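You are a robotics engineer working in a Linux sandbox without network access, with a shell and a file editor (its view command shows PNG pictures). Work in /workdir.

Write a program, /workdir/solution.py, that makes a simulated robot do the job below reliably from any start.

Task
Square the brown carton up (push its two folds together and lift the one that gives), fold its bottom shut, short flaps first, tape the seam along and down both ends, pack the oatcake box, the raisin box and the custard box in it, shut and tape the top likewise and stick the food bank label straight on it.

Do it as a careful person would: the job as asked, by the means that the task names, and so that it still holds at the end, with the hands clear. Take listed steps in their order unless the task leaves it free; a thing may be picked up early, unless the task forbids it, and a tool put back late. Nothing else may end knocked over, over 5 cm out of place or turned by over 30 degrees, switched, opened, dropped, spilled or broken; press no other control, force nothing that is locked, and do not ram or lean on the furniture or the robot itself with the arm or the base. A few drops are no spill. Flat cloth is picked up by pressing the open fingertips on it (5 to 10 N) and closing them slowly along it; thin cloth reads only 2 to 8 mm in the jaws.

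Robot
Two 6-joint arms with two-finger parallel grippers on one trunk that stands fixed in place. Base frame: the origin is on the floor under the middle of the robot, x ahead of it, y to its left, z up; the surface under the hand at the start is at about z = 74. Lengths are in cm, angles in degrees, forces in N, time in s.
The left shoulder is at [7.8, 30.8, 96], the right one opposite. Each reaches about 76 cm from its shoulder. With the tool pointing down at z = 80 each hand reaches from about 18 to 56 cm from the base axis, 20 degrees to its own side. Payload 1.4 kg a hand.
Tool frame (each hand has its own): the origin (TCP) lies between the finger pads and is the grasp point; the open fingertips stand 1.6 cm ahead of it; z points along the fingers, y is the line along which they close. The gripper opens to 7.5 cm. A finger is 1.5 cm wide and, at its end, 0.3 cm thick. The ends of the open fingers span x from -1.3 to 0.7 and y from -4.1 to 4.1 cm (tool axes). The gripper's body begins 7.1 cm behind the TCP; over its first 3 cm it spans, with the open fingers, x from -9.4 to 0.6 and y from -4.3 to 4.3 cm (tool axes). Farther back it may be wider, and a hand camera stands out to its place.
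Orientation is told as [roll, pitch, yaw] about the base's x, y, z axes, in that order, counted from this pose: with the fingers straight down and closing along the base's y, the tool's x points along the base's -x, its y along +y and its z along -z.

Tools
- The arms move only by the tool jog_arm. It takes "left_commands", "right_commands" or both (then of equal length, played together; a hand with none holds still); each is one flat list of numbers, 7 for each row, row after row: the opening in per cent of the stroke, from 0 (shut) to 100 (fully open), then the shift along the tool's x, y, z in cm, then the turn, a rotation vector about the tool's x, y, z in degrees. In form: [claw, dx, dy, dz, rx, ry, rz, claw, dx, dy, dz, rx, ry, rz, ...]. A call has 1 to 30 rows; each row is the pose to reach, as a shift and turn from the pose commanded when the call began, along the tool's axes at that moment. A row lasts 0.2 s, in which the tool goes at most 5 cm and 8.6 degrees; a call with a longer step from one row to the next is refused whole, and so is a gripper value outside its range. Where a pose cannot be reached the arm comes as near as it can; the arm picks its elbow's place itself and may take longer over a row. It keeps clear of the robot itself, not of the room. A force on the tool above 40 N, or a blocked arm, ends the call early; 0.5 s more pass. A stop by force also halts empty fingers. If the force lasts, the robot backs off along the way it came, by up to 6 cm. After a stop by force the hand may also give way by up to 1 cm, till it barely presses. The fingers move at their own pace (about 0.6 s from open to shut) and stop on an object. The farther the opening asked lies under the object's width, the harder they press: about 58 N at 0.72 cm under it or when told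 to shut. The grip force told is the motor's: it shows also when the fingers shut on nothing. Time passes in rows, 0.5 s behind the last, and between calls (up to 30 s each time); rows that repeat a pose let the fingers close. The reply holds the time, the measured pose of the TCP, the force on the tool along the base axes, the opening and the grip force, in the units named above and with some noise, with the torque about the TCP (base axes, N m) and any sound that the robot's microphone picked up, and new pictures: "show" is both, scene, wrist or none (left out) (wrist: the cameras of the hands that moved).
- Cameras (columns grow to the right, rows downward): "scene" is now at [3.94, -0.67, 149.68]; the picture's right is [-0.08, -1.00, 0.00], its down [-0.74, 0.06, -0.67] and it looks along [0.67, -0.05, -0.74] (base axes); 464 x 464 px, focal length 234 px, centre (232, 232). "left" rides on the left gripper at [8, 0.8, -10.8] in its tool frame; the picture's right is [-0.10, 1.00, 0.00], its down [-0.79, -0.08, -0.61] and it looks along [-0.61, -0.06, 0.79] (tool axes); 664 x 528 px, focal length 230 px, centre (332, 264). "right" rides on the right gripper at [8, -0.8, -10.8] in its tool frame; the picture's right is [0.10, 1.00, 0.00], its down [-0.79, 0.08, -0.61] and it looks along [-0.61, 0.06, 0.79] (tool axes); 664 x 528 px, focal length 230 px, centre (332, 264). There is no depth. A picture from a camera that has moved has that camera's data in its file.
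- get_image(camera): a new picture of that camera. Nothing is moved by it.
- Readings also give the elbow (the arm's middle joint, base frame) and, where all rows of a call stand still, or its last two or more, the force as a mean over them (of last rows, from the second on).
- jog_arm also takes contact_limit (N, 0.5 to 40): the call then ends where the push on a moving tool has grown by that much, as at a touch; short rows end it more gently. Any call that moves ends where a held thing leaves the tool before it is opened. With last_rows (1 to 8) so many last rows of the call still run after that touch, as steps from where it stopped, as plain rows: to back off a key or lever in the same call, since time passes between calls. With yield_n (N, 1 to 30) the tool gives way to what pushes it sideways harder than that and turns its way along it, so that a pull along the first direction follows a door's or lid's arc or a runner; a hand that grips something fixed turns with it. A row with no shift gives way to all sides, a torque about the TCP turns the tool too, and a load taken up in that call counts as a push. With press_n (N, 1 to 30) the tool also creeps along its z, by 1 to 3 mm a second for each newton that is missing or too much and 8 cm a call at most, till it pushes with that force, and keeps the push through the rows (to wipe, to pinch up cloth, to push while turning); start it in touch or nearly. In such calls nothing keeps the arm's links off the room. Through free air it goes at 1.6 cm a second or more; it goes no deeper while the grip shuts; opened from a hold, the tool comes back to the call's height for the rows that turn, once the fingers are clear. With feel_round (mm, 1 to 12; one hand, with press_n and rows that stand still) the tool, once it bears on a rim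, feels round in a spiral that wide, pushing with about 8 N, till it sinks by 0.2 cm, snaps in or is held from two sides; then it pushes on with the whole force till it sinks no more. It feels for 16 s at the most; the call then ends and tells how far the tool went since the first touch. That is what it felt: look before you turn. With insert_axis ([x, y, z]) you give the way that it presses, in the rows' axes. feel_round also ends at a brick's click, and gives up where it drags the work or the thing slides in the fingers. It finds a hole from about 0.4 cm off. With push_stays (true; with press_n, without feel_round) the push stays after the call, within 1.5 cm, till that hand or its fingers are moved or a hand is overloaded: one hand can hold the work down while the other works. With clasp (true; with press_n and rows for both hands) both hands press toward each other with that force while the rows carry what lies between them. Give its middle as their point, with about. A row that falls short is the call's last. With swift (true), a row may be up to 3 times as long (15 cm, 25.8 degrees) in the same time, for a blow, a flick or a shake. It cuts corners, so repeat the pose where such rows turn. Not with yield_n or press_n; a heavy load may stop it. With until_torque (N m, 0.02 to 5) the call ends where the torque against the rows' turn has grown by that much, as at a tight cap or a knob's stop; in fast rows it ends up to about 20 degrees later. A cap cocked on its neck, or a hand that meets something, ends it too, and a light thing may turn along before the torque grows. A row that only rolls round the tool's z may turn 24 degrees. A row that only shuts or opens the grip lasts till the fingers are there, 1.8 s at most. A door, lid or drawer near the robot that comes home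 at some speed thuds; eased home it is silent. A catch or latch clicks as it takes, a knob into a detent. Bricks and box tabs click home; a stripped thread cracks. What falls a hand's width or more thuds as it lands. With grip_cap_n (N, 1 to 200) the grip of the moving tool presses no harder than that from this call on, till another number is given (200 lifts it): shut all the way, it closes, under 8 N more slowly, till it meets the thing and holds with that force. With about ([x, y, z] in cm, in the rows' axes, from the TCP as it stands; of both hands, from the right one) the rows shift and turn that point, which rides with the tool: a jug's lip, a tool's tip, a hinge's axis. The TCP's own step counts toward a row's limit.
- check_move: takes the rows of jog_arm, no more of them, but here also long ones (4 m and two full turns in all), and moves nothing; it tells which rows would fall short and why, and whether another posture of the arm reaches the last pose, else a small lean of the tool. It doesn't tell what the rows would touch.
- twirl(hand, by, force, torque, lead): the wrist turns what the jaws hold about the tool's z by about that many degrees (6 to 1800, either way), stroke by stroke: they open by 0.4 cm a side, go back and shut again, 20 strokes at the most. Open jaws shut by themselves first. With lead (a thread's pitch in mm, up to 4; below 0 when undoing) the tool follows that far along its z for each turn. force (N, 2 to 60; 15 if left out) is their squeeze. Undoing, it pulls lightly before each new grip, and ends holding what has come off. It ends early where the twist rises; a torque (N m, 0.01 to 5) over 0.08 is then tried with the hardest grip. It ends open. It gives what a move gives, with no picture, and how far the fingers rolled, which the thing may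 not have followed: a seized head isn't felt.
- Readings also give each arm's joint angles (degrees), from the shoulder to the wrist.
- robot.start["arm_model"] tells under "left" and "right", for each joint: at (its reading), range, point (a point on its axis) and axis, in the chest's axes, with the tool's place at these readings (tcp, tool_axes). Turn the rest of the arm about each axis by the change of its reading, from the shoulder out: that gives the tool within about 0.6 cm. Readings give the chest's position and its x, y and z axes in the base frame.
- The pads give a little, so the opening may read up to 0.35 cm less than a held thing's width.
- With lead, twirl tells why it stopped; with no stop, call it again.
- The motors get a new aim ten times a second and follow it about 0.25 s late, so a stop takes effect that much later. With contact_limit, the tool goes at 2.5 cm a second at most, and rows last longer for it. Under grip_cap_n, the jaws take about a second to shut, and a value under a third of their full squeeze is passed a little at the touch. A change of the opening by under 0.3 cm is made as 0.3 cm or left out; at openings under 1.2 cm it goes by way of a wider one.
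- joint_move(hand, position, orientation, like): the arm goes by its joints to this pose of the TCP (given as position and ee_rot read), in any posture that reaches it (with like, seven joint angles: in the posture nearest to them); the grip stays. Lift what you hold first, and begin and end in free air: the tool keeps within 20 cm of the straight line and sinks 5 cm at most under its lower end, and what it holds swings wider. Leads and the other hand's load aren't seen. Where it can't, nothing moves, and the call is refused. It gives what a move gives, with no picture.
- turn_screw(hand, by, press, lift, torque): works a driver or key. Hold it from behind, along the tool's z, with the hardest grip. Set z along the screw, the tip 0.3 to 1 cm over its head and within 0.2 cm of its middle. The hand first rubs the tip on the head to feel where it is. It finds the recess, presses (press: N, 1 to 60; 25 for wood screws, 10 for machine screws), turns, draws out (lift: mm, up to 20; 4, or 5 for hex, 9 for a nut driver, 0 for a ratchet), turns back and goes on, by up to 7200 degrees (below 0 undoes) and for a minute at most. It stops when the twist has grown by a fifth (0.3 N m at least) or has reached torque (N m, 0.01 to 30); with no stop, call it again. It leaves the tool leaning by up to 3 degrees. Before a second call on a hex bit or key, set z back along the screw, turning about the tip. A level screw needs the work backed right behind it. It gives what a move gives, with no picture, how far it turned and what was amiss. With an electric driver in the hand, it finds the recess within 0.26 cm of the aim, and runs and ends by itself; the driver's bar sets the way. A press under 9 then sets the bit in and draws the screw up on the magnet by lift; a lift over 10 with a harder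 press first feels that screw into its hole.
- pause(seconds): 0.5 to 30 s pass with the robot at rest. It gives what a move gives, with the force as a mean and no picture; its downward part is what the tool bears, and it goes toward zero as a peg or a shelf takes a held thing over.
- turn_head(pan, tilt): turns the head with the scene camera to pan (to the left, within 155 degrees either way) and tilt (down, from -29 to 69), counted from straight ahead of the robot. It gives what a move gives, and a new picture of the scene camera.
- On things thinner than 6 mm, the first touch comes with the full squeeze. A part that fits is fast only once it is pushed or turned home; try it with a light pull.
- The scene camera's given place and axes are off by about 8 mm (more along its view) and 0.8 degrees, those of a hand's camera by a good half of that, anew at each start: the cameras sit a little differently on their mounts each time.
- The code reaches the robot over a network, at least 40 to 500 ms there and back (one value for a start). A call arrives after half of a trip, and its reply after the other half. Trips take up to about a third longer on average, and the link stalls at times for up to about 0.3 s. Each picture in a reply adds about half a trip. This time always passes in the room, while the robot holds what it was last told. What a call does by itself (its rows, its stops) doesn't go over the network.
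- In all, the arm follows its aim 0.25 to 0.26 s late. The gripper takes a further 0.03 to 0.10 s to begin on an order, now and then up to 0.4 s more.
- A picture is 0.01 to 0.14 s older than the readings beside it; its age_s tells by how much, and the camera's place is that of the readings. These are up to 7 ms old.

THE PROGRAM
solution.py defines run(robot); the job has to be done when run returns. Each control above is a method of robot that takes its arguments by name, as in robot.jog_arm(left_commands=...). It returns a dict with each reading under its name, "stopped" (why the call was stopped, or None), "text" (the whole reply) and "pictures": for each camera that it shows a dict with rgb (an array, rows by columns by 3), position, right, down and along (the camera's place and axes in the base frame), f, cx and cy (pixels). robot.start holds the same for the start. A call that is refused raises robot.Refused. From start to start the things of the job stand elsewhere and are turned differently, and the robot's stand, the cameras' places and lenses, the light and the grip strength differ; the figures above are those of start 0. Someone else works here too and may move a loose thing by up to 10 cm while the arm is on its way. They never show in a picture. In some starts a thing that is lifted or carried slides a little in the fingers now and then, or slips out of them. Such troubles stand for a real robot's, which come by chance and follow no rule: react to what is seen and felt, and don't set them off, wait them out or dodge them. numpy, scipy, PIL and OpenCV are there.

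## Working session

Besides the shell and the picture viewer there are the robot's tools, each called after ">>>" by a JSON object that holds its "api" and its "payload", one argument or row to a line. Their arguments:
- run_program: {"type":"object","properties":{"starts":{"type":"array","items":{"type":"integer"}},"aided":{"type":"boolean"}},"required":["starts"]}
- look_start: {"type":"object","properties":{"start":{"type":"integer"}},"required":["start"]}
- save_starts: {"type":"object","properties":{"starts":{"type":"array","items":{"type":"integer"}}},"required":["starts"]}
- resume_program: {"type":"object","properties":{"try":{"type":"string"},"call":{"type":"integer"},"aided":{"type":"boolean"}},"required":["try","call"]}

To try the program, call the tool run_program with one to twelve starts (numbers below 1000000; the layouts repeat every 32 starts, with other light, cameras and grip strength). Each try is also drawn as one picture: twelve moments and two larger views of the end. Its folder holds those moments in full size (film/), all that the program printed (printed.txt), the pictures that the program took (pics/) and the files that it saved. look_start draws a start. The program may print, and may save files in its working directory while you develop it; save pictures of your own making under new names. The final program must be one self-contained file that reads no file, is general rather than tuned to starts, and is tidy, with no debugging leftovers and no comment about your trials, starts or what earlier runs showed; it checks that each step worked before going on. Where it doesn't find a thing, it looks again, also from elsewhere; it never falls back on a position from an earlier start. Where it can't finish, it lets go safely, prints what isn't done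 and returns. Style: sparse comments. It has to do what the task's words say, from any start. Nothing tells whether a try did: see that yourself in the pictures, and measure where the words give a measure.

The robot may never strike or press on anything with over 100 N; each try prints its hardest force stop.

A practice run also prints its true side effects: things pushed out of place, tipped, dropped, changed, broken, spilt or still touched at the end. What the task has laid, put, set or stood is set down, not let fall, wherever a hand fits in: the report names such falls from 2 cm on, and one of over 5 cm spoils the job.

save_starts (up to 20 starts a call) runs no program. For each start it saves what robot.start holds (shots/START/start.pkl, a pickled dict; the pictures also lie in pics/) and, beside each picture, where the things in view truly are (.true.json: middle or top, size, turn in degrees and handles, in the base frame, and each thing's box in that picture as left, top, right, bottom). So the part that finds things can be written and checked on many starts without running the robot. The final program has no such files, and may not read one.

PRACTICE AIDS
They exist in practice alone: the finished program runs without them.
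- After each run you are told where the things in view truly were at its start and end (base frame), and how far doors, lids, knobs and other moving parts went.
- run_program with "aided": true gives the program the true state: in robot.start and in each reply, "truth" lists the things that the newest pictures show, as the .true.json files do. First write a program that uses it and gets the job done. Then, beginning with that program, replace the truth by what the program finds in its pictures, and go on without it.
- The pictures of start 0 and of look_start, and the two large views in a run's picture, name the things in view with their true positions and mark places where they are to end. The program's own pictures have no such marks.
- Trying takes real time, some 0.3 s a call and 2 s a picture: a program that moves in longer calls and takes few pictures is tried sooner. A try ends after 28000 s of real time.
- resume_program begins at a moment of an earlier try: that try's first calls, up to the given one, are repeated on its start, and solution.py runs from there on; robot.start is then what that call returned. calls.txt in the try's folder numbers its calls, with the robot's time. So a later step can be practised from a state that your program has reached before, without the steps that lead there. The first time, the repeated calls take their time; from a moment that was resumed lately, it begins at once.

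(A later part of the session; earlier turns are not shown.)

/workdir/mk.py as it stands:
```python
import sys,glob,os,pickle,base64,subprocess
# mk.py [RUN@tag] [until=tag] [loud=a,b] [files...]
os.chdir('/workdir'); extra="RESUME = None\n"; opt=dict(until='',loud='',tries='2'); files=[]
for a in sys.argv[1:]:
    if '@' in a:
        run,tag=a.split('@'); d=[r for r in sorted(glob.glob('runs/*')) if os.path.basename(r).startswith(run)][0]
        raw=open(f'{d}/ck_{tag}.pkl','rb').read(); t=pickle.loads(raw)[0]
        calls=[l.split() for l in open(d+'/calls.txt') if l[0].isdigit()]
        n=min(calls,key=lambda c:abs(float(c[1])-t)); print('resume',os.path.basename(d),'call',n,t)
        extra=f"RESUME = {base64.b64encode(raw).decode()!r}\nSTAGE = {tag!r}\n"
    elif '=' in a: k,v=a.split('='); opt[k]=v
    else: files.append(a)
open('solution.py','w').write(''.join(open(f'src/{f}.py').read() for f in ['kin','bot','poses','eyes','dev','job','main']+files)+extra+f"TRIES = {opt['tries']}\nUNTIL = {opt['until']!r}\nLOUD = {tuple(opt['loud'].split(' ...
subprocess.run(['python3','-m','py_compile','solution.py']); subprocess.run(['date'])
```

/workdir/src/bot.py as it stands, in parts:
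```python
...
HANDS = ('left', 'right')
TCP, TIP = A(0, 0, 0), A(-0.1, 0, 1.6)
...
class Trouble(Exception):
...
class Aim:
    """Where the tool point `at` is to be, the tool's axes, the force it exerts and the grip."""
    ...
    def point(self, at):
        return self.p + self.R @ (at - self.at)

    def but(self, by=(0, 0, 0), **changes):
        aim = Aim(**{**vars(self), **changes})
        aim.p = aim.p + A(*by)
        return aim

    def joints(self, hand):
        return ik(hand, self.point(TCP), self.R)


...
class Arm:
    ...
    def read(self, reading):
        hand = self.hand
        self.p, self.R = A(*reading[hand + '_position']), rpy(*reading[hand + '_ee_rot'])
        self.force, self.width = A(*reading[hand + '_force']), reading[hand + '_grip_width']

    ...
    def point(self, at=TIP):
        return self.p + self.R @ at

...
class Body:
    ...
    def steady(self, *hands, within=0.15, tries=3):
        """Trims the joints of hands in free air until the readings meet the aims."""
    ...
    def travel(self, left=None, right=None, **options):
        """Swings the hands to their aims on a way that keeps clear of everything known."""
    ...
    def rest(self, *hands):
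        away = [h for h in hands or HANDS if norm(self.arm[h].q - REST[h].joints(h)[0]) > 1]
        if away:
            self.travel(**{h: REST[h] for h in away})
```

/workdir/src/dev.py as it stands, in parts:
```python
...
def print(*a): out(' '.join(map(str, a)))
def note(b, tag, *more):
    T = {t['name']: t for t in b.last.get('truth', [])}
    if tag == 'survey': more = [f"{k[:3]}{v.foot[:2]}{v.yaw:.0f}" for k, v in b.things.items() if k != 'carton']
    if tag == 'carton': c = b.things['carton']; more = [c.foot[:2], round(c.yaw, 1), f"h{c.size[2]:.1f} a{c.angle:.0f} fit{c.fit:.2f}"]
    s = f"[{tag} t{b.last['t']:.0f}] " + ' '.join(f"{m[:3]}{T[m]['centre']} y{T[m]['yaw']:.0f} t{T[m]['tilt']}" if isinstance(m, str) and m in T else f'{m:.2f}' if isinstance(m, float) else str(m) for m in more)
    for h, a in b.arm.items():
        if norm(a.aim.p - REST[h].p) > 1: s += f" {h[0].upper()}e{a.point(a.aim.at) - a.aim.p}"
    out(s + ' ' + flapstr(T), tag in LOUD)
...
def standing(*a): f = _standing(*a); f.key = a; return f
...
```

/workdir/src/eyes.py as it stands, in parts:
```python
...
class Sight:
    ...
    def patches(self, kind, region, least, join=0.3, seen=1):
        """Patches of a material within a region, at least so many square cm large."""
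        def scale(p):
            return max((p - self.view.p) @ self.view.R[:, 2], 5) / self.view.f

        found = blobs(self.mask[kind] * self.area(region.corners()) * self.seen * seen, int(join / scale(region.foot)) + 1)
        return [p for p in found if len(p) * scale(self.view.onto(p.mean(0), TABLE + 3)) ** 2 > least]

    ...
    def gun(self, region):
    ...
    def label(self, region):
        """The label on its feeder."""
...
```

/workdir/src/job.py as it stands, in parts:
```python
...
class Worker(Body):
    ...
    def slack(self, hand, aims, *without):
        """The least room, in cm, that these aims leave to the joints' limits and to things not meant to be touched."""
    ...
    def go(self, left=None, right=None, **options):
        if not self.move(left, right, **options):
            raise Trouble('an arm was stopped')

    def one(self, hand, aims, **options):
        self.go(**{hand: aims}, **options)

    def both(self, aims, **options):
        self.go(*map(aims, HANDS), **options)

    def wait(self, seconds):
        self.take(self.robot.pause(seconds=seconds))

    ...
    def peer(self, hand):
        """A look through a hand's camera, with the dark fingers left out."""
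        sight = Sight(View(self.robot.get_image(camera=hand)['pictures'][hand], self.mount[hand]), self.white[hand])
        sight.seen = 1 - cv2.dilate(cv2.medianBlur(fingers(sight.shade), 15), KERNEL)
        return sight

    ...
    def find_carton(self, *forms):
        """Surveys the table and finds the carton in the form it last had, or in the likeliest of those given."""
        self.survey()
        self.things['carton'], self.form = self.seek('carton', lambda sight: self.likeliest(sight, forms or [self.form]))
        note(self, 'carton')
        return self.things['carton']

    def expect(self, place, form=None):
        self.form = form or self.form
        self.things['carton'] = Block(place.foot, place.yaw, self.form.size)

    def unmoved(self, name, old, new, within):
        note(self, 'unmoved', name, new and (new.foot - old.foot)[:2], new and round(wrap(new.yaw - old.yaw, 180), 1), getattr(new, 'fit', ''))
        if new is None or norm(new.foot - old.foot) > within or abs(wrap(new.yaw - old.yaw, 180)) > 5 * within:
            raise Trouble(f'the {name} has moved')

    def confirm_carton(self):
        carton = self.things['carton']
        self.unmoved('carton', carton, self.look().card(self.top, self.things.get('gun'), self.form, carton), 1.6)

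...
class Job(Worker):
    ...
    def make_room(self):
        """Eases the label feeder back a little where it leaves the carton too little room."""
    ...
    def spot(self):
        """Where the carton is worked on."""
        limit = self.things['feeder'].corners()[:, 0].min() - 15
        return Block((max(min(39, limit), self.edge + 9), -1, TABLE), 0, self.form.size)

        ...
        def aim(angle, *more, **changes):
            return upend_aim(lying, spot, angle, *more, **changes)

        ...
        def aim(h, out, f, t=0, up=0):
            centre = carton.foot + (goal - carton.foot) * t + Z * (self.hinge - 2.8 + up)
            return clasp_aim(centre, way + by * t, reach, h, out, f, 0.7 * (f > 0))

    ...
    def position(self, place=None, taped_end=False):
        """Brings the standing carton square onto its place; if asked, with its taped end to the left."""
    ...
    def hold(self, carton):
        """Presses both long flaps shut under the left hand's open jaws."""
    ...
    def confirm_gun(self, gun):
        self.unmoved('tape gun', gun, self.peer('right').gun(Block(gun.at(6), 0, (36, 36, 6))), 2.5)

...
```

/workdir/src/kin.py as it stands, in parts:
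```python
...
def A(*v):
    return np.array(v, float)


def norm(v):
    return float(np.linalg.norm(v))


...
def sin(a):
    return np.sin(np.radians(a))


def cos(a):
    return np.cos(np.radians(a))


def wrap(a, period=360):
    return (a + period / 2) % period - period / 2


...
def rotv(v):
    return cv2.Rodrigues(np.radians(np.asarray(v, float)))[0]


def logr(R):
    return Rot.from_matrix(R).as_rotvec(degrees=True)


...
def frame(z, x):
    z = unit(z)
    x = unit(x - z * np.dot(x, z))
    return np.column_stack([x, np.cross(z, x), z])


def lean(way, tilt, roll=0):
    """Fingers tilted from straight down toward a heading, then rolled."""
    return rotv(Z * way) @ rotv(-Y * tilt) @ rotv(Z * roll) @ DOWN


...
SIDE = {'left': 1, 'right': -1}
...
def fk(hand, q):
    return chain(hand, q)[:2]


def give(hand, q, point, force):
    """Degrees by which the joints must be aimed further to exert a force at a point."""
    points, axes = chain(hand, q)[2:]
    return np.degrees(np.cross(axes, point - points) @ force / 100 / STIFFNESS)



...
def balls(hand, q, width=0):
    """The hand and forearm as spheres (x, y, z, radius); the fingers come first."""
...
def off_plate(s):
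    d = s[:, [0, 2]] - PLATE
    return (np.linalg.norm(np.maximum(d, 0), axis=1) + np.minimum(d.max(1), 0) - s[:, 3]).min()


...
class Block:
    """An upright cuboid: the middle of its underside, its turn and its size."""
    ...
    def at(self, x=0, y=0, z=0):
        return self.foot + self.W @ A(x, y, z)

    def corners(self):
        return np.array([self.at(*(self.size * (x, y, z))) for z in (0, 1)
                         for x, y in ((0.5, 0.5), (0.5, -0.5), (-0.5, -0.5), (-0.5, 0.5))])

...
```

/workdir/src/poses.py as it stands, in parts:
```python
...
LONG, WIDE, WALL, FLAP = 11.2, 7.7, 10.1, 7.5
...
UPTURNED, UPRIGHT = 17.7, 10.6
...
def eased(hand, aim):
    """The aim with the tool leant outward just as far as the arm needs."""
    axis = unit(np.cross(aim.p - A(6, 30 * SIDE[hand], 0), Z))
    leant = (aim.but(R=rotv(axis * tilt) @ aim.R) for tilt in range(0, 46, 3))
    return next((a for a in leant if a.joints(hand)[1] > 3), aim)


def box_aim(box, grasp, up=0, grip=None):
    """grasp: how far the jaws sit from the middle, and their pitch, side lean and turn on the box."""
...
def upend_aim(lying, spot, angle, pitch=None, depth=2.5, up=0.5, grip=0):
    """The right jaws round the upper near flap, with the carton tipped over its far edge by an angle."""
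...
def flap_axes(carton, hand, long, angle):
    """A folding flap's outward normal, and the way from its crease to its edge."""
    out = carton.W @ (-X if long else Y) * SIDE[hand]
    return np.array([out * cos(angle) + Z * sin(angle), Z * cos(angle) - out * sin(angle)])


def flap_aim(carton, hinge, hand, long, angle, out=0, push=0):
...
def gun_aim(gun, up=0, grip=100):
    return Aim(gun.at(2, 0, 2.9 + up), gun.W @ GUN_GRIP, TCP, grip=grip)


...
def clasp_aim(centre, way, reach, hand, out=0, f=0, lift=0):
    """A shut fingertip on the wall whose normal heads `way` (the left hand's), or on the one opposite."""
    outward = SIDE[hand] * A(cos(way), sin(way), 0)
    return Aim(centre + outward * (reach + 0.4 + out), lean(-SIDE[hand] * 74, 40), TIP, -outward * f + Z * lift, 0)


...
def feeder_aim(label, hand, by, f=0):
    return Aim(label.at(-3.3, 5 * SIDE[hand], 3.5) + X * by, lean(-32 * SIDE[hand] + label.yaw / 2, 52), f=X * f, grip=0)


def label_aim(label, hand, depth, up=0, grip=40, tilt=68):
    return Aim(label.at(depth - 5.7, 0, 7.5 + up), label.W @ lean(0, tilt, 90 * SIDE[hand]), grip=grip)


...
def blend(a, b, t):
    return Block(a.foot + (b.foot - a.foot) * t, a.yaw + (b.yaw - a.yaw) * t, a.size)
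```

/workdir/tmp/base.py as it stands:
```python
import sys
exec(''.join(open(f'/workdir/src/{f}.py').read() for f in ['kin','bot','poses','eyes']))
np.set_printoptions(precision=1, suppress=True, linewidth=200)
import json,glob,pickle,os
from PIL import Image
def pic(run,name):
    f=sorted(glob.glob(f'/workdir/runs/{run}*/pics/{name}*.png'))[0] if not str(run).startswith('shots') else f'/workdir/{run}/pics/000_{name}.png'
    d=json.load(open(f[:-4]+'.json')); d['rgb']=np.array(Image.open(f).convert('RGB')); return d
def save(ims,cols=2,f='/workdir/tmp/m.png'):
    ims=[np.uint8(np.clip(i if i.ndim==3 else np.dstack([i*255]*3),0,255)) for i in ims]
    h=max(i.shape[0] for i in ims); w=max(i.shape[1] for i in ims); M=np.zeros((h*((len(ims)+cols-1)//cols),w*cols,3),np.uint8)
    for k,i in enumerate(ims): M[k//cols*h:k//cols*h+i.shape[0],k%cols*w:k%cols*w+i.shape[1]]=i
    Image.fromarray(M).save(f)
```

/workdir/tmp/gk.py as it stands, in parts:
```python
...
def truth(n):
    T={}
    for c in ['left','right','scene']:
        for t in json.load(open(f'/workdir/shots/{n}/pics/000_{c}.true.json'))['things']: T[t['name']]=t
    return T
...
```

```bash
cd /workdir && for a in "078 0" "078 13" "071 27" "072 27"; do grep -B3 -A3 "pinched" runs/${a% *}_start${a#* }/full.txt | grep -v survey | cut -c1-120; done; grep -E "\[(bent|pin|lay|feeder)|:" runs/078_start{0,13,8,17}/full.txt | cut -c9-140; ls runs/078_start8/film; ls runs/078_start8/pics | grep scene.png | tail -14 | tr '\n' ' '
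```

```text
[carton t137] [47.7 -17.9] -3.00 h15.8 a91 fit0.99 
[unmoved t143] carton [0.1 0. ] 0.80 0.99 Re[-0.1 0.2 -0.2] 
[pinched t149] 0.31 Re[0.1 0.2 0.7] bbf=-8 ftf=5 lw=86
[stood t155] Re[2.1 1.3 3. ] bbf=4 ftf=8 lw=118
[carton t164] [43.3 -4.9] 27.80 h25.2 a28 fit0.99 
[carton t185] [46.5 -9.8] 0.80 h15.8 a91 fit0.99 
[unmoved t193] carton [0.1 -0.2] 0.40 0.99 Re[-0.3 0.2 -0.2] 
[pinched t201] 0.30 Re[-0.  0.1 0.2] bbf=-6 ftf=4 lw=86
[stood t207] Re[1.5 0.7 2. ] bbf=6 ftf=7 lw=102
[carton t217] [40.5 -1.8] 5.20 h25.2 a5 fit0.98 
[carton t141] [46.3 -1. ] -3.00 h15.8 a90 fit0.99 
[unmoved t148] carton [0.3 1.2] 0.70 0.99 Re[-0.  0.  0.1] lw=91
[pinched t154] 0.30 Re[-0. -0.3 -0.2] bbf=-10 ftf=5 lw=88
[stood t160] Re[-0.2 0.3 1.1] bbf=5 lw=90
[carton t170] [39.2 -0.2] -2.20 h25.2 a-2 fit1.00 lw=90
[carton t519] [36.9 -0.8] -0.70 h15.8 a-1 fit1.00 
[unmoved t526] carton [0.1 0. ] 0.70 1.00 Re[-0.1 -0.2 -0. ] bbf=90 fbf=90 lbf=90 lw=90
[pinched t532] 0.33 Re[0.2 0.1 0.6] bbf=90 btf=-9 fbf=90 lbf=90 lw=90
[stood t537] Re[-0.4 0.1 0.9] bbf=90 btf=4 fbf=90 lbf=90 lw=90
[carton t546] [38.6 -0.4] -2.60 h18.1 a-3 fit1.00 
_start0/full.txt:[lay t80] [48. -22. 74.] 0 1.65 1.01 
_start0/full.txt:[pin t98] 0.26 Le[-0.4 0.1 -0.2] Re[0.2 -0.  0.7] lw=2
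_start0/full.txt:[bent t112] 132 Le[-0.4 0.4 -0.6] Re[0.1 1.1 0. ] lw=134
_start0/full.txt:[pinched t149] 0.31 Re[0.1 0.2 0.7] bbf=-8 ftf=5 lw=86
_start13/full.txt:[lay t81] [45. -16. 74.] 5 1.50 -16.64 
_start13/full.txt:[lay t103] [45. -16. 74.] 5 1.50 1.38 
_start13/full.txt:[pin t124] -0.01 Le[-0.7 -0. -0.5] Re[-0.  0.1 0.8] lw=2
_start13/full.txt:[pin t134] 1.00 Le[-0. -0.6 0.5] Re[-0.  0.1 0.8] lw=2
_start13/full.txt:[pin t144] 0.21 Le[-0.2 -0.1 -0.3] Re[-0.  0.1 0.8] lw=2
_start13/full.txt:[bent t160] 132 Le[-0.2 0.1 -0.5] Re[-0.3 1.1 -0.1] lw=134
_start13/full.txt:[pinched t201] 0.30 Re[-0.  0.1 0.2] bbf=-6 ftf=4 lw=86
_start8/full.txt:[feeder t84] foo[63.7, 8.2, 81.5] y-74 t0 Le[-0.8 0.3 0.4] Re[3. -1.5 2.4] lw=2
_start8/full.txt:[lay t92] [42. -4. 74.] -5 0.51 -3.64 
_start8/full.txt:[lay t110] [42. -4. 74.] -5 0.51 -3.26 
_start8/full.txt:[lay t125] [42. -4. 74.] -5 0.51 0.50 
_start8/full.txt:[pin t143] 0.30 Le[-0.3 -0. -0.2] Re[0. -0.  0.9] lw=2
_start8/full.txt:[bent t156] 132 Le[0.4 0.5 -0.3] Re[-0.4 1. -0.1] lw=130
_start8/full.txt:[pinched t192] 0.29 Re[-0.1 -0.1 -0.4] bbf=-7 ftf=4 lw=84
_start8/full.txt:fold_short: the carton has moved
_start8/full.txt:fold_short: the carton has moved
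_start17/full.txt:[feeder t95] foo[56.7, -7.9, 81.5] y-88 t0 Le[-0.9 0. -0.1] Re[-1. -0.3 -0.8] lw=2
_start17/full.txt:[lay t102] [38. -12. 74.] 0 -1.52 -3.92 
_start17/full.txt:[lay t122] [38. -12. 74.] 0 -1.52 -1.97 
_start17/full.txt:  ! t131 left hand out of reach, approached as far as the arm can: row 1 (row 1: the arm would meet the robot's bo
_start17/full.txt:square_up: an arm was stopped
_start17/full.txt:[lay t140] [38. -12. 74.] 0 -1.52 -2.00 
_start17/full.txt:  ! t150 left hand out of reach, approached as far as the arm can: row 1 (row 1: the arm would meet the robot's bo
_start17/full.txt:square_up: an arm was stopped
00_0s.png
01_26s.png
02_56s.png
03_92s.png
04_125s.png
05_156s.png
06_208s.png
07_228s.png
08_231s.png
09_255s.png
10_258s.png
11_276s.png
140_scene.png 141_scene.png 142_scene.png 143_scene.png 144_scene.png 149_scene.png 153_scene.png 154_scene.png 155_scene.png 156_scene.png 157_scene.png 158_scene.png 159_scene.png 164_scene.png 
```

```bash
cd /workdir && cat tmp/gk.py | head -20; cat > src/x1.py <<'E'

def run(robot):
    b = Job(robot); b.rest()
    b.travel(Aim((30, -6, 95), lean(0, 10, -90), grip=0))
    p0, R0 = b.left.sent
    def ok(aim):
        q = aim.joints('left')[0]; q = q + give('left', q, aim.p, aim.f); p, R = fk('left', q)
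        t = robot.check_move(left_commands=[0.0, *map(float, R0.T @ (p - p0)), *map(float, logr(R0.T @ R))])['text']
        return 'short' not in t and 'meet' not in t, off_plate(balls('left', q)), t
    def pin(x, pitch, f): return Aim((x, -6, 74.4), rotv(-Y * pitch) @ rotv(-X * 10) @ lean(0, 0, -90), f=(f / 7, 0, -f))
    print(ok(pin(30, 22, 11))[2][:200]); print(ok(pin(22, 22, 11))[2][:200])
    def limit(f, lo, hi):
        for _ in range(6):
            m = (lo + hi) / 2
            if ok(f(m))[0]: hi = m
            else: lo = m
        return f'{hi:.1f}({ok(f(hi))[1]:.1f})'
    for pitch in (14, 18, 22, 28):
        print(pitch, [limit(lambda x: pin(x, pitch, f), 18, 34) for f in (0, 11, 16, 22)])
    for tilt in (45, 54, 60):
        print('flap', tilt, [limit(lambda x: Aim((x, 0, z), lean(0, tilt)), 18, 44) for z in (83, 85, 87)])
    robot.turn_head(pan=150, tilt=-20)
E
python3 mk.py x1
```

```text
import sys,json; sys.path.insert(0,'src')
from kin import *
np.set_printoptions(precision=0,suppress=True,linewidth=200)
def truth(n):
    T={}
    for c in ['left','right','scene']:
        for t in json.load(open(f'/workdir/shots/{n}/pics/000_{c}.true.json'))['things']: T[t['name']]=t
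    return T
if __name__=='__main__':
  for n in range(32):
    T=truth(n); g=T.get('red tape gun'); c=T['brown carton']
    if not g: print(n,'nogun'); continue
    a=np.radians(g['yaw']+10); xg=A(np.cos(a),np.sin(a),0); p=A(*g['handles'][0])+2*xg
    s=f"{n:2d} c{A(*c['centre'][:2])} {c['yaw']:4.0f} h{p[:2]} {g['yaw']:4.0f} |"
    for sg in (1,-1):
        for gam in (90,60,45,30):
            z=np.cos(np.radians(gam))*xg-np.sin(np.radians(gam))*Z
            q,m=ik('right',p,frame(z,sg*(xg+Z*(gam<90))))
            s+=f" {m:4.0f}"
        s+=' |'
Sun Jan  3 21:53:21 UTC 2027
```

>>> {"api": "run_program", "payload": {
  "starts": [17],
  "aided": true
}}

```text
start 17: the program ran to its end; ended at 35 s after 180 calls; force stops 0; side effects: none; picture: runs/079_start17/film.png
truly, at the start (base frame, cm): brown carton middle [32.6, -13.0, 74.2], turned -89.0 degrees; oatcake box middle [25.5, 7.2, 76.0], turned -102.0 degrees; brown carton inside top [28.1, -13.1, 81.8], turned -89.0 degrees; raisin box middle [37.7, 6.2, 75.8], turned -94.0 degrees; custard box middle [53.7, 10.7, 76.1], turned 171.0 degrees; food bank label middle [54.4, -7.9, 81.5], turned -88.0 degrees; brown carton left wall middle [32.5, -9.5, 74.8], turned to 2.0 degrees (shut 90.0, open 0.0); brown carton left bottom flap middle [24.0, -9.6, 74.8], turned to 0.0 degrees (shut 90.0, open 0.0); brown carton front bottom flap middle [23.7, -13.1, 74.2], turned to 0.0 degrees (shut 90.0, open 0.0); brown carton back wall middle [32.8, -28.0, 75.1], turned to 178.0 degrees (shut 90.0, open 0.0); brown carton back bottom flap middle [24.0, -28.1, 75.1], turned to 0.0 degrees (shut 90.0, open 0.0); brown carton left top flap middle [41.0, -9.3, 74.8], turned to 0.0 degrees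 (shut 90.0, open 0.0); brown carton front top flap middle [41.5, -12.8, 74.2], turned to 0.0 degrees (shut 90.0, open 0.0); brown carton back top flap middle [41.7, -27.8, 75.1], turned to 0.0 degrees (shut 90.0, open 0.0); label feeder middle [57.0, -7.8, 77.7], turned -88.0 degrees
truly, at the end (base frame, cm): brown carton middle [32.6, -13.0, 74.2], turned -89.0 degrees; oatcake box middle [25.5, 7.2, 76.0], turned -102.0 degrees; brown carton inside top [28.1, -13.1, 81.8], turned -89.0 degrees; raisin box middle [37.7, 6.2, 75.8], turned -94.0 degrees; custard box middle [53.7, 10.7, 76.1], turned 171.0 degrees; food bank label middle [54.4, -7.9, 81.5], turned -88.0 degrees; brown carton left wall middle [32.5, -9.5, 74.8], turned to 2.0 degrees (shut 90.0, open 0.0); brown carton left bottom flap middle [24.0, -9.6, 74.8], turned to 0.0 degrees (shut 90.0, open 0.0); brown carton front bottom flap middle [23.7, -13.1, 74.2], turned to 0.0 degrees (shut 90.0, open 0.0); brown carton left top flap middle [41.0, -9.3, 74.8], turned to 0.0 degrees (shut 90.0, open 0.0); brown carton front top flap middle [41.5, -12.8, 74.2], turned to 0.0 degrees (shut 90.0, open 0.0); brown carton back wall middle [32.8, -28.0, 75.1], turned to 178.0 degrees (shut 90.0, open 0.0); brown carton back bottom flap middle [24.0, -28.1, 75.1], turned to 0.0 degrees (shut 90.0, open 0.0); brown carton back top flap middle [41.7, -27.8, 75.1], turned to 0.0 degrees (shut 90.0, open 0.0); label feeder middle [57.0, -7.8, 77.7], turned -88.0 degrees; red tape gun middle [42.3, -56.1, 76.9], turned 12.0 degrees
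truly, parts that move: brown carton left wall turns from 90 (shut) to 0 (open) degrees: 2 at the start, 2 to 2 on the way, 2 at the end; brown carton left bottom flap turns from 90 (shut) to 0 (open) degrees: 0 at the start, 0 to 0 on the way, 0 at the end; brown carton front bottom flap turns from 90 (shut) to 0 (open) degrees: 0 at the start, 0 to 0 on the way, 0 at the end; brown carton back wall turns from 90 (shut) to 0 (open) degrees: 178 at the start, 178 to 178 on the way, 178 at the end; brown carton back bottom flap turns from 90 (shut) to 0 (open) degrees: 0 at the start, 0 to 0 on the way, 0 at the end; brown carton left top flap turns from 90 (shut) to 0 (open) degrees: 0 at the start, 0 to 0 on the way, 0 at the end; brown carton front top flap turns from 90 (shut) to 0 (open) degrees: 0 at the start, 0 to 0 on the way, 0 at the end; brown carton back top flap turns from 90 (shut) to 0 (open) degrees: 0 at the start, 0 to 0 on the way, 0 at the end
every row is in reach
left hand would fall short: row 1 (row 1: the arm would meet the robot's body; short by 6.7 cm and 3.0 degrees; no clear posture reaches the last pose from here; it does with the tool turned by [1.0, 
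14 ['23.2(0.5)', '23.8(0.4)', '24.0(0.4)', '24.2(0.3)']
18 ['24.0(0.6)', '24.8(0.7)', '25.0(0.3)', '25.0(-0.2)']
22 ['24.8(0.6)', '25.5(0.1)', '25.8(-0.4)', '26.2(-0.3)']
28 ['25.5(0.1)', '27.2(-0.5)', '27.8(-0.5)', '28.2(-0.2)']
flap 45 ['33.4(0.1)', '18.4(-0.6)', '18.4(1.4)']
flap 54 ['33.8(0.2)', '33.8(0.2)', '18.4(-1.1)']
flap 60 ['34.2(0.6)', '34.2(0.6)', '33.8(0.2)']
```

```bash
cd /workdir && cat > ed.py <<'E'
class F:
    def __init__(s,n): s.p=f'/workdir/src/{n}.py'; s.t=open(s.p).read()
    def r(s,a,b):
        assert s.t.count(a)==1,(s.t.count(a),a); s.t=s.t.replace(a,b); return s.w()
    def span(s,a,z,b):
        i=s.t.index(a); j=s.t.index(z,i+1); s.t=s.t[:i]+b+s.t[j:]; return s.w()
    def w(s): open(s.p,'w').write(s.t); return s
E
python3 - <<'E'
from ed import F
P=F('poses'); J=F('job')
P.r("[27, 32], [22, 30])","[26, 32], [16, 30])")
P.span("def upend_aim(","def flap_axes(",'''def upend_aim(lying, angle, pitch=None, depth=2.5, up=0.5, grip=0):
    """The right jaws round the upper near flap, with the carton tipped over its far edge by an angle."""
    length = lying.size[0]
    R = rotv(Y * (pitch or np.clip(angle, 27, 84))) @ frame(A(cos(30), sin(30), 0), A(sin(30), -cos(30), 0))
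    return Aim(lying.at(length / 2, 0, up) + lying.W @ rotv(Y * angle) @ A(depth - length, -1.5, 15.4), lying.W @ R, TCP, grip=grip)


''')
P.span("def feeder_aim(","def label_aim(","")
P.r("""        return (-2.2, 0), [eased('left', Aim(carton.at(-3.4, 0, z + up)""","""        return (-2.2, 0), [eased('left', Aim(carton.at(-3.2, -2, z + up)""")
P.r("return (size[0] / 2 - 4.5, -10),","return (0, -10),")
P.r("def clasp_aim(centre, way, reach, hand, out=0, f=0, lift=0):","def clasp_aim(centre, way, reach, hand, tilt, out=0, f=0, lift=0):").r("lean(-SIDE[hand] * 74, 40)","lean(-SIDE[hand] * 74, tilt)")
J.r("return clasp_aim(centre, way + by * t, reach, h, out,","return clasp_aim(centre, way + by * t, reach, h, 40 if carton.size[2] < self.hinge + 6 else 48, out,")
J.span("    def make_room(self):","    @property",'''    def make_room(self):
        """Eases the label feeder back a little where it leaves the carton too little room."""
        for _ in range(3):
            self.find_carton()
            label, self.feeder_home = self.label, self.feeder_home or self.label
            by = min(56 - self.things['feeder'].corners()[:, 0].min(), 3.7 - norm(label.foot - self.feeder_home.foot))
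            if by < 0.7:
                return
            ways = [(hand, [label_aim(label, hand, depth, -4.5, 0, tilt) for depth in (-2, 1, 2.4)]) for hand in HANDS for tilt in (60, 52)]
            hand, way = max(ways, key=lambda way: min(self.slack(*way, 'feeder'), 3))
            self.travel(**{hand: way[0]})
            self.one(hand, way[1])
            self.steady(hand)
            self.one(hand, way[2].but(f=label.W @ X * 3), step=0.6)
            start, push = self.arm[hand].point(), 3
            while push < 24 and (moved := (self.arm[hand].point() - start) @ label.W @ X) < by - 0.4:
                push += 2 * (moved < 0.6) + 0.8
                self.one(hand, way[2].but(label.W @ X * moved, f=label.W @ X * push), step=0.5)
                note(self, 'feeder', 'food bank label', moved, push)
            self.one(hand, way[:2][::-1], step=1.5)

''')
J.r("""    def unmoved(self, name, old, new, within):""","""    def unmoved(self, name, old, new, within):""")
J.r("""            raise Trouble(f'the {name} has moved')
""","""            raise Trouble(f'the {name} has moved')
        return new
""")
J.r("""        box = self.things[name]
        opening = (box.size[1] + 1.7) / 0.075
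        rated = []""","""        box, rated = self.things[name], []""").r("box_aim(box, grasp, up, opening) for up in (0, 5)","box_aim(box, grasp, up, 100) for up in (0, 5)")
J.span("        opening = (box.size[1] + 1.7) / 0.075\n        self.travel(","        self.go(box_aim(box, grasp), step=1)",'''        self.travel(box_aim(box, grasp, 5, 100))
        self.go(box_aim(box, grasp, 3.2))
        box = blend(box, self.unmoved(name, box, self.peer('left').box(name, Block(box.foot, 0, (24, 24, 4))), 2.4), 0.9)
        self.go(box_aim(box, grasp, 2.8))
        self.steady('left')
''')
P.r("    return Block(a.foot + (b.foot - a.foot) * t, a.yaw + (b.yaw - a.yaw) * t, a.size)","    return Block(a.foot + (b.foot - a.foot) * t, a.yaw + wrap(b.yaw - a.yaw, 180) * t, a.size)")
J.r("""        self.unmoved('tape gun', gun, self.peer('right').gun(Block(gun.at(6), 0, (36, 36, 6))), 2.5)""","""        return self.unmoved('tape gun', gun, self.peer('right').gun(Block(gun.at(6), 0, (36, 36, 6))), 2.5)""")
J.r("""        self.steady('right')
        self.confirm_gun(gun)
        self.go(right=gun_aim(gun), step=1.2)
        self.go(right=gun_aim(gun, grip=0), hold=4, grip_cap_n=200)""","""        seen = self.confirm_gun(gun)
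        self.go(right=gun_aim(seen, 3))
        self.steady('right')
        self.go(right=gun_aim(seen), step=1.2)
        self.go(right=gun_aim(seen, grip=0), hold=4, grip_cap_n=200)""")
J.r("        if angle > 84:\n            return","        if angle > 85:\n            return").r("if not 55 < angle < 87:","if not 55 < angle < 88:").r("(90 - angle) * 1.3","(91 - angle) * 1.5")
J.span("    def stand_up(self, hinge, form):","    # ------------------------------------------------------------ moving the carton",'''    def tip_up(self, lying, spot):
        """Takes the lying carton by its upper near flap, draws it upright and carries it to the spot."""
        near = Block(lying.at(spot.foot[0] - lying.at(lying.size[0] / 2 + WIDE)[0]), lying.yaw, lying.size)
        goal = Block(spot.at(-lying.size[0] / 2 - WIDE), spot.yaw, lying.size)
        self.travel(right=upend_aim(lying, 0, 50, -3, grip=100).but((0, -3, 2)))
        self.confirm_carton()
        self.go(right=[upend_aim(lying, 0, 45, -2.5, 0, 100), upend_aim(lying, 0, up=0, grip=100)], step=2)
        self.go(right=[upend_aim(lying, 0, up=0, grip=45), upend_aim(lying, 10, grip=32), upend_aim(lying, 20, grip=20)], step=1.5)
        self.go(right=upend_aim(lying, 20), hold=4, grip_cap_n=20)
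        note(self, 'pinched', self.right.width)
        if not 0.1 < self.right.width < 1:
            raise Trouble('missed the flap')
        self.go(right=[upend_aim(blend(lying, near, min((a - 20) / 40, 1)), a, up=a / 55) for a in range(27, 91, 9)], step=2, turn=3)
        note(self, 'stood')
        self.go(right=[upend_aim(near, 90, up=2.6), upend_aim(goal, 90, up=2.6)], step=1.2, turn=3)
        note(self, 'carried')
        self.go(right=[upend_aim(goal, 90, up=0.3), upend_aim(goal, 90, up=0.3, grip=50)], step=1, hold=2)
        self.go(right=[upend_aim(goal, 90, 70, -2.5, grip=70), upend_aim(goal, 90, 55, -3.5, grip=70).but((-2, -5, 0))], step=1.5)

    def stand_up(self, hinge, form):
        upright = standing(hinge, 0, 0)
        lying = self.find_carton(form, upright)
        if self.form is form:
            self.tip_up(lying, self.spot)
            self.expect(self.spot, upright)
            self.find_carton(form, upright)
        if self.form is form:
            raise Trouble('the carton did not stand up')
        self.hinge = hinge

''')
J.r("right += [upend_aim(tube, self.spot, 0, *more, grip=100)","right += [upend_aim(tube, 0, *more, grip=100)")
J.span("    def crease(self, long, angles):","    def hold(self, carton):",'''    def touch_flaps(self, aims, confirm=True):
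        """Brings fingertips onto flaps; aims gives their poses by how far off the card they are."""
        self.travel(**aims(3))
        if confirm:
            self.confirm_carton()
        self.go(**aims(1.5))
        self.steady(*aims(0))
        self.go(**aims(0), step=1)

    def crease(self, carton, long, hands, angles):
        """Folds flaps, matching the fingers' push to how far they lag; a hand that presses on the carton braces it."""
        braces = {h: arm.aim for h, arm in self.arm.items() if h not in hands and arm.aim.f.any()}
        push, down = 5.5 if long else 4, dict.fromkeys(hands, 0)
        for angle in angles:
            for _ in range(5):
                aims = {h: flap_aim(carton, self.hinge, h, long, angle, 0, push, down[h]) for h in hands}
                sideways = sum(aim.f for aim in aims.values()) * (0.6, 0.6, 0)
                self.go(**aims, **{h: aim.but(f=aim.f - sideways) for h, aim in braces.items()}, step=1)
                off = {h: self.arm[h].point(aim.at) - aim.p for h, aim in aims.items()}
                lag = np.mean([flap_axes(carton, h, long, angle)[0] @ off[h] for h in hands])
                note(self, 'crease' if long else 'crs', angle, round(lag, 2), round(push, 1), A(*down.values()))
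                push = np.clip(push + 1.8 * lag, 2, 10 if long else 7)
                for h in hands:
                    down[h] = np.clip(down[h] + 1.5 * (off[h][2] - lag * sin(angle)), -2, 3)
                if lag < 0.45:
                    break
            if abs(lag) > 2:
                raise Trouble('a flap does not follow the finger')

    def leave_flaps(self, carton, long, angles):
        self.go(**{h: [flap_aim(carton, self.hinge, h, long, a, 1.5) for a in np.linspace(angle - 12, 45, 5)] for h, angle in angles.items()}, step=1.5)

    def fold_short(self):
        """Bends the short flaps well past level, so that they stay down; boxes inside stop the right one."""
        carton, before = self.position(), self.form
        deep = ['left'] if self.packed else HANDS
        self.touch_flaps(lambda out: {h: flap_aim(carton, self.hinge, h, False, 0, out) for h in HANDS})
        self.crease(carton, False, HANDS, (14, 24, 34, 46, 60, 75, 92))
        self.crease(carton, False, deep, (110, 130, 148))
        self.wait(4)
        self.leave_flaps(carton, False, {h: 148 if h in deep else 92 for h in HANDS})
        self.both(lambda h: flap_aim(carton, self.hinge, h, False, 40, 4), step=2)
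        note(self, 'short')
        self.find_carton(standing(self.hinge, 90, 0), before)
        if self.form is before:
            raise Trouble('a short flap still stands')

    def fold_long(self):
        def flaps(*hands):
            return lambda out: {h: flap_aim(carton, self.hinge, h, True, 0, out) for h in hands}

        def short(*more):
            return flap_aim(carton, self.hinge, 'right', False, *more).but(carton.W @ X * 2.2)

        carton, before, angles = self.position(), self.form, (12, 18, 24, 30, 36, 43, 50, 58, 66, 74, 82, 90)
        if self.packed:
            self.touch_flaps(lambda out: {**flaps('left')(out), 'right': short(45, out)})
            self.go(right=[short(70, 0, 2), short(95, 0, 11)], step=1)
            self.crease(carton, True, ['left'], angles[:8])
            self.go(right=[short(85), short(50, 3), short(30, 5)], step=1.5)
            self.crease(carton, True, ['left'], angles[8:])
            self.go(flap_aim(carton, self.hinge, 'left', True, 90, 0, 11))
            self.touch_flaps(flaps('right'), False)
            self.crease(carton, True, ['right'], angles)
        else:
            self.touch_flaps(flaps(*HANDS))
            self.crease(carton, True, HANDS, angles)
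        self.both(lambda h: flap_aim(carton, self.hinge, h, True, 90, 0, 9))
        self.wait(4)
        self.leave_flaps(carton, True, dict.fromkeys(HANDS, 90))
        self.go(self.left.aim.but((0, 3, 4)), self.right.aim.but((-1, -6, 3)))
        note(self, 'short')
        self.expect(carton, standing(self.hinge, 90, 53))
        self.find_carton(self.form, before)
        if self.form is before:
            raise Trouble('a long flap still stands')

''')
P.r("def flap_aim(carton, hinge, hand, long, angle, out=0, push=0):","def flap_aim(carton, hinge, hand, long, angle, out=0, push=0, down=0):").r("-push * axes[0], 100","-push * axes[0] - Z * down, 100")
J.r("""        note(self, 'pack', name, len(self.peer('left').patches(name, Block(carton.foot, carton.yaw, (15, 22, 8)), 8, 2)))
""","""        note(self, 'pack', name)
        if not self.peer('left').patches(name, Block(carton.foot, carton.yaw, (15, 22, 8)), 8, 2):
            raise Trouble(f'the {name} is not in the carton')
""").r("""        self.go(aims[-2:0:-1], step=1.5, show='both')
        self.go(aims[0], step=1.5)
""","""        self.go(aims[-2::-1], step=1.5)
""")
D=F('dev'); D.r("DRY = False; ","DRY = False; MOUNT27 = {'left': A(-0.16, 0.27, -0.78, 0, 0, 0), 'right': A(-0.44, -0.14, 0.09, 0, 0, 0)}; ")
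E
cat > tmp/p4.py <<'E'
exec(open('/workdir/tmp/base.py').read())
def sl(h,a):
    q,m=a.joints(h); return round(m),round(min(off_plate(balls(h,q,(a.grip or 0)*.075)),off_plate(balls(h,q+give(h,q,a.p,a.f)))),1)
for hinge in (UPRIGHT,UPTURNED):
 for cx in (35,36.5,38,39,42):
  c=Block((cx,-1,74),0,(15.8,22.8,18.1))
  print(hinge,cx,*[f'{m}/{o}' for m,o in [sl('left',flap_aim(c,hinge,'left',True,*k)) for k in ((0,3),(0,0),(20,0,7),(45,0,7),(70,0,7),(90,0,7),(90,0,11))]],'|',*[f'{m}' for m,o in [sl('right',flap_aim(c,hinge,'right',True,*k)) for k in ((0,3),(45,0,7),(90,0,9))]],
   '|',*[sl(h,clasp_aim(c.at(z=hinge-2.8),90,LONG,h,48,1))[0] for h in HANDS])
from tmp.gk import truth
E
python3 tmp/p4.py 2>&1 | head -12; python3 - <<'E'
import sys; sys.path.insert(0,'/workdir/tmp'); import os; os.chdir('/workdir')
from gk import *
print([(n,round(truth(n)['food bank label']['centre'][0]-5.7),round(truth(n)['food bank label']['centre'][1]),round(truth(n)['food bank label']['yaw']+90)) for n in range(32)])
E
```

```text
10.6 35 35/2.5 37/2.5 38/2.0 40/0.1 41/-2.0 41/-2.6 41/-3.6 | 35 36 37 | 33 33
10.6 36.5 35/2.2 37/2.2 38/1.7 40/0.2 41/-0.6 42/-1.2 42/-2.3 | 34 36 36 | 37 37
10.6 38 33/1.4 35/1.4 37/1.2 39/0.9 40/0.8 40/0.2 40/-1.0 | 34 36 36 | 41 40
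10.6 39 31/0.9 34/0.9 36/0.9 38/1.7 39/1.7 39/1.1 39/-0.1 | 34 35 36 | 43 43
10.6 42 34/0.9 37/1.5 38/3.0 41/4.6 42/4.6 42/3.9 42/2.6 | 34 35 35 | 48 46
17.7 35 34/9.6 37/9.6 38/8.9 40/7.1 41/4.6 41/2.6 41/2.0 | 35 36 37 | 42 41
17.7 36.5 35/9.3 37/9.3 38/8.7 40/6.9 41/4.4 42/2.3 42/1.6 | 34 36 36 | 45 45
17.7 38 33/8.5 35/8.5 37/8.0 39/6.4 40/4.0 40/2.0 40/0.7 | 33 36 36 | 48 47
17.7 39 31/8.0 34/8.0 36/7.7 38/6.2 39/4.0 39/2.1 39/0.7 | 31 35 36 | 49 47
17.7 42 34/8.0 37/8.2 38/8.6 41/7.8 42/6.0 42/4.5 42/3.1 | 22 35 35 | 48 46
[(0, 70, -3, 26), (1, 68, -10, 0), (2, 53, 0, 0), (3, 63, 5, 0), (4, 64, -11, 26), (5, 55, 10, -34), (6, 63, 10, 0), (7, 66, 13, -4), (8, 55, 8, 14), (9, 61, 3, 17), (10, 58, 5, 0), (11, 65, 0, -20), (12, 58, -5, 0), (13, 58, -5, 0), (14, 58, -5, 0), (15, 71, 13, -30), (16, 65, -2, -3), (17, 49, -8, 2), (18, 54, 6, 34), (19, 62, 7, 25), (20, 58, 5, 31), (21, 66, 16, -29), (22, 55, 8, -8), (23, 62, -3, -8), (24, 59, 6, 17), (25, 52, 0, -2), (26, 66, -15, 2), (27, 63, 10, 0), (28, 61, 8, -12), (29, 61, 21, -21), (30, 68, 0, 0), (31, 64, -15, 3)]
```

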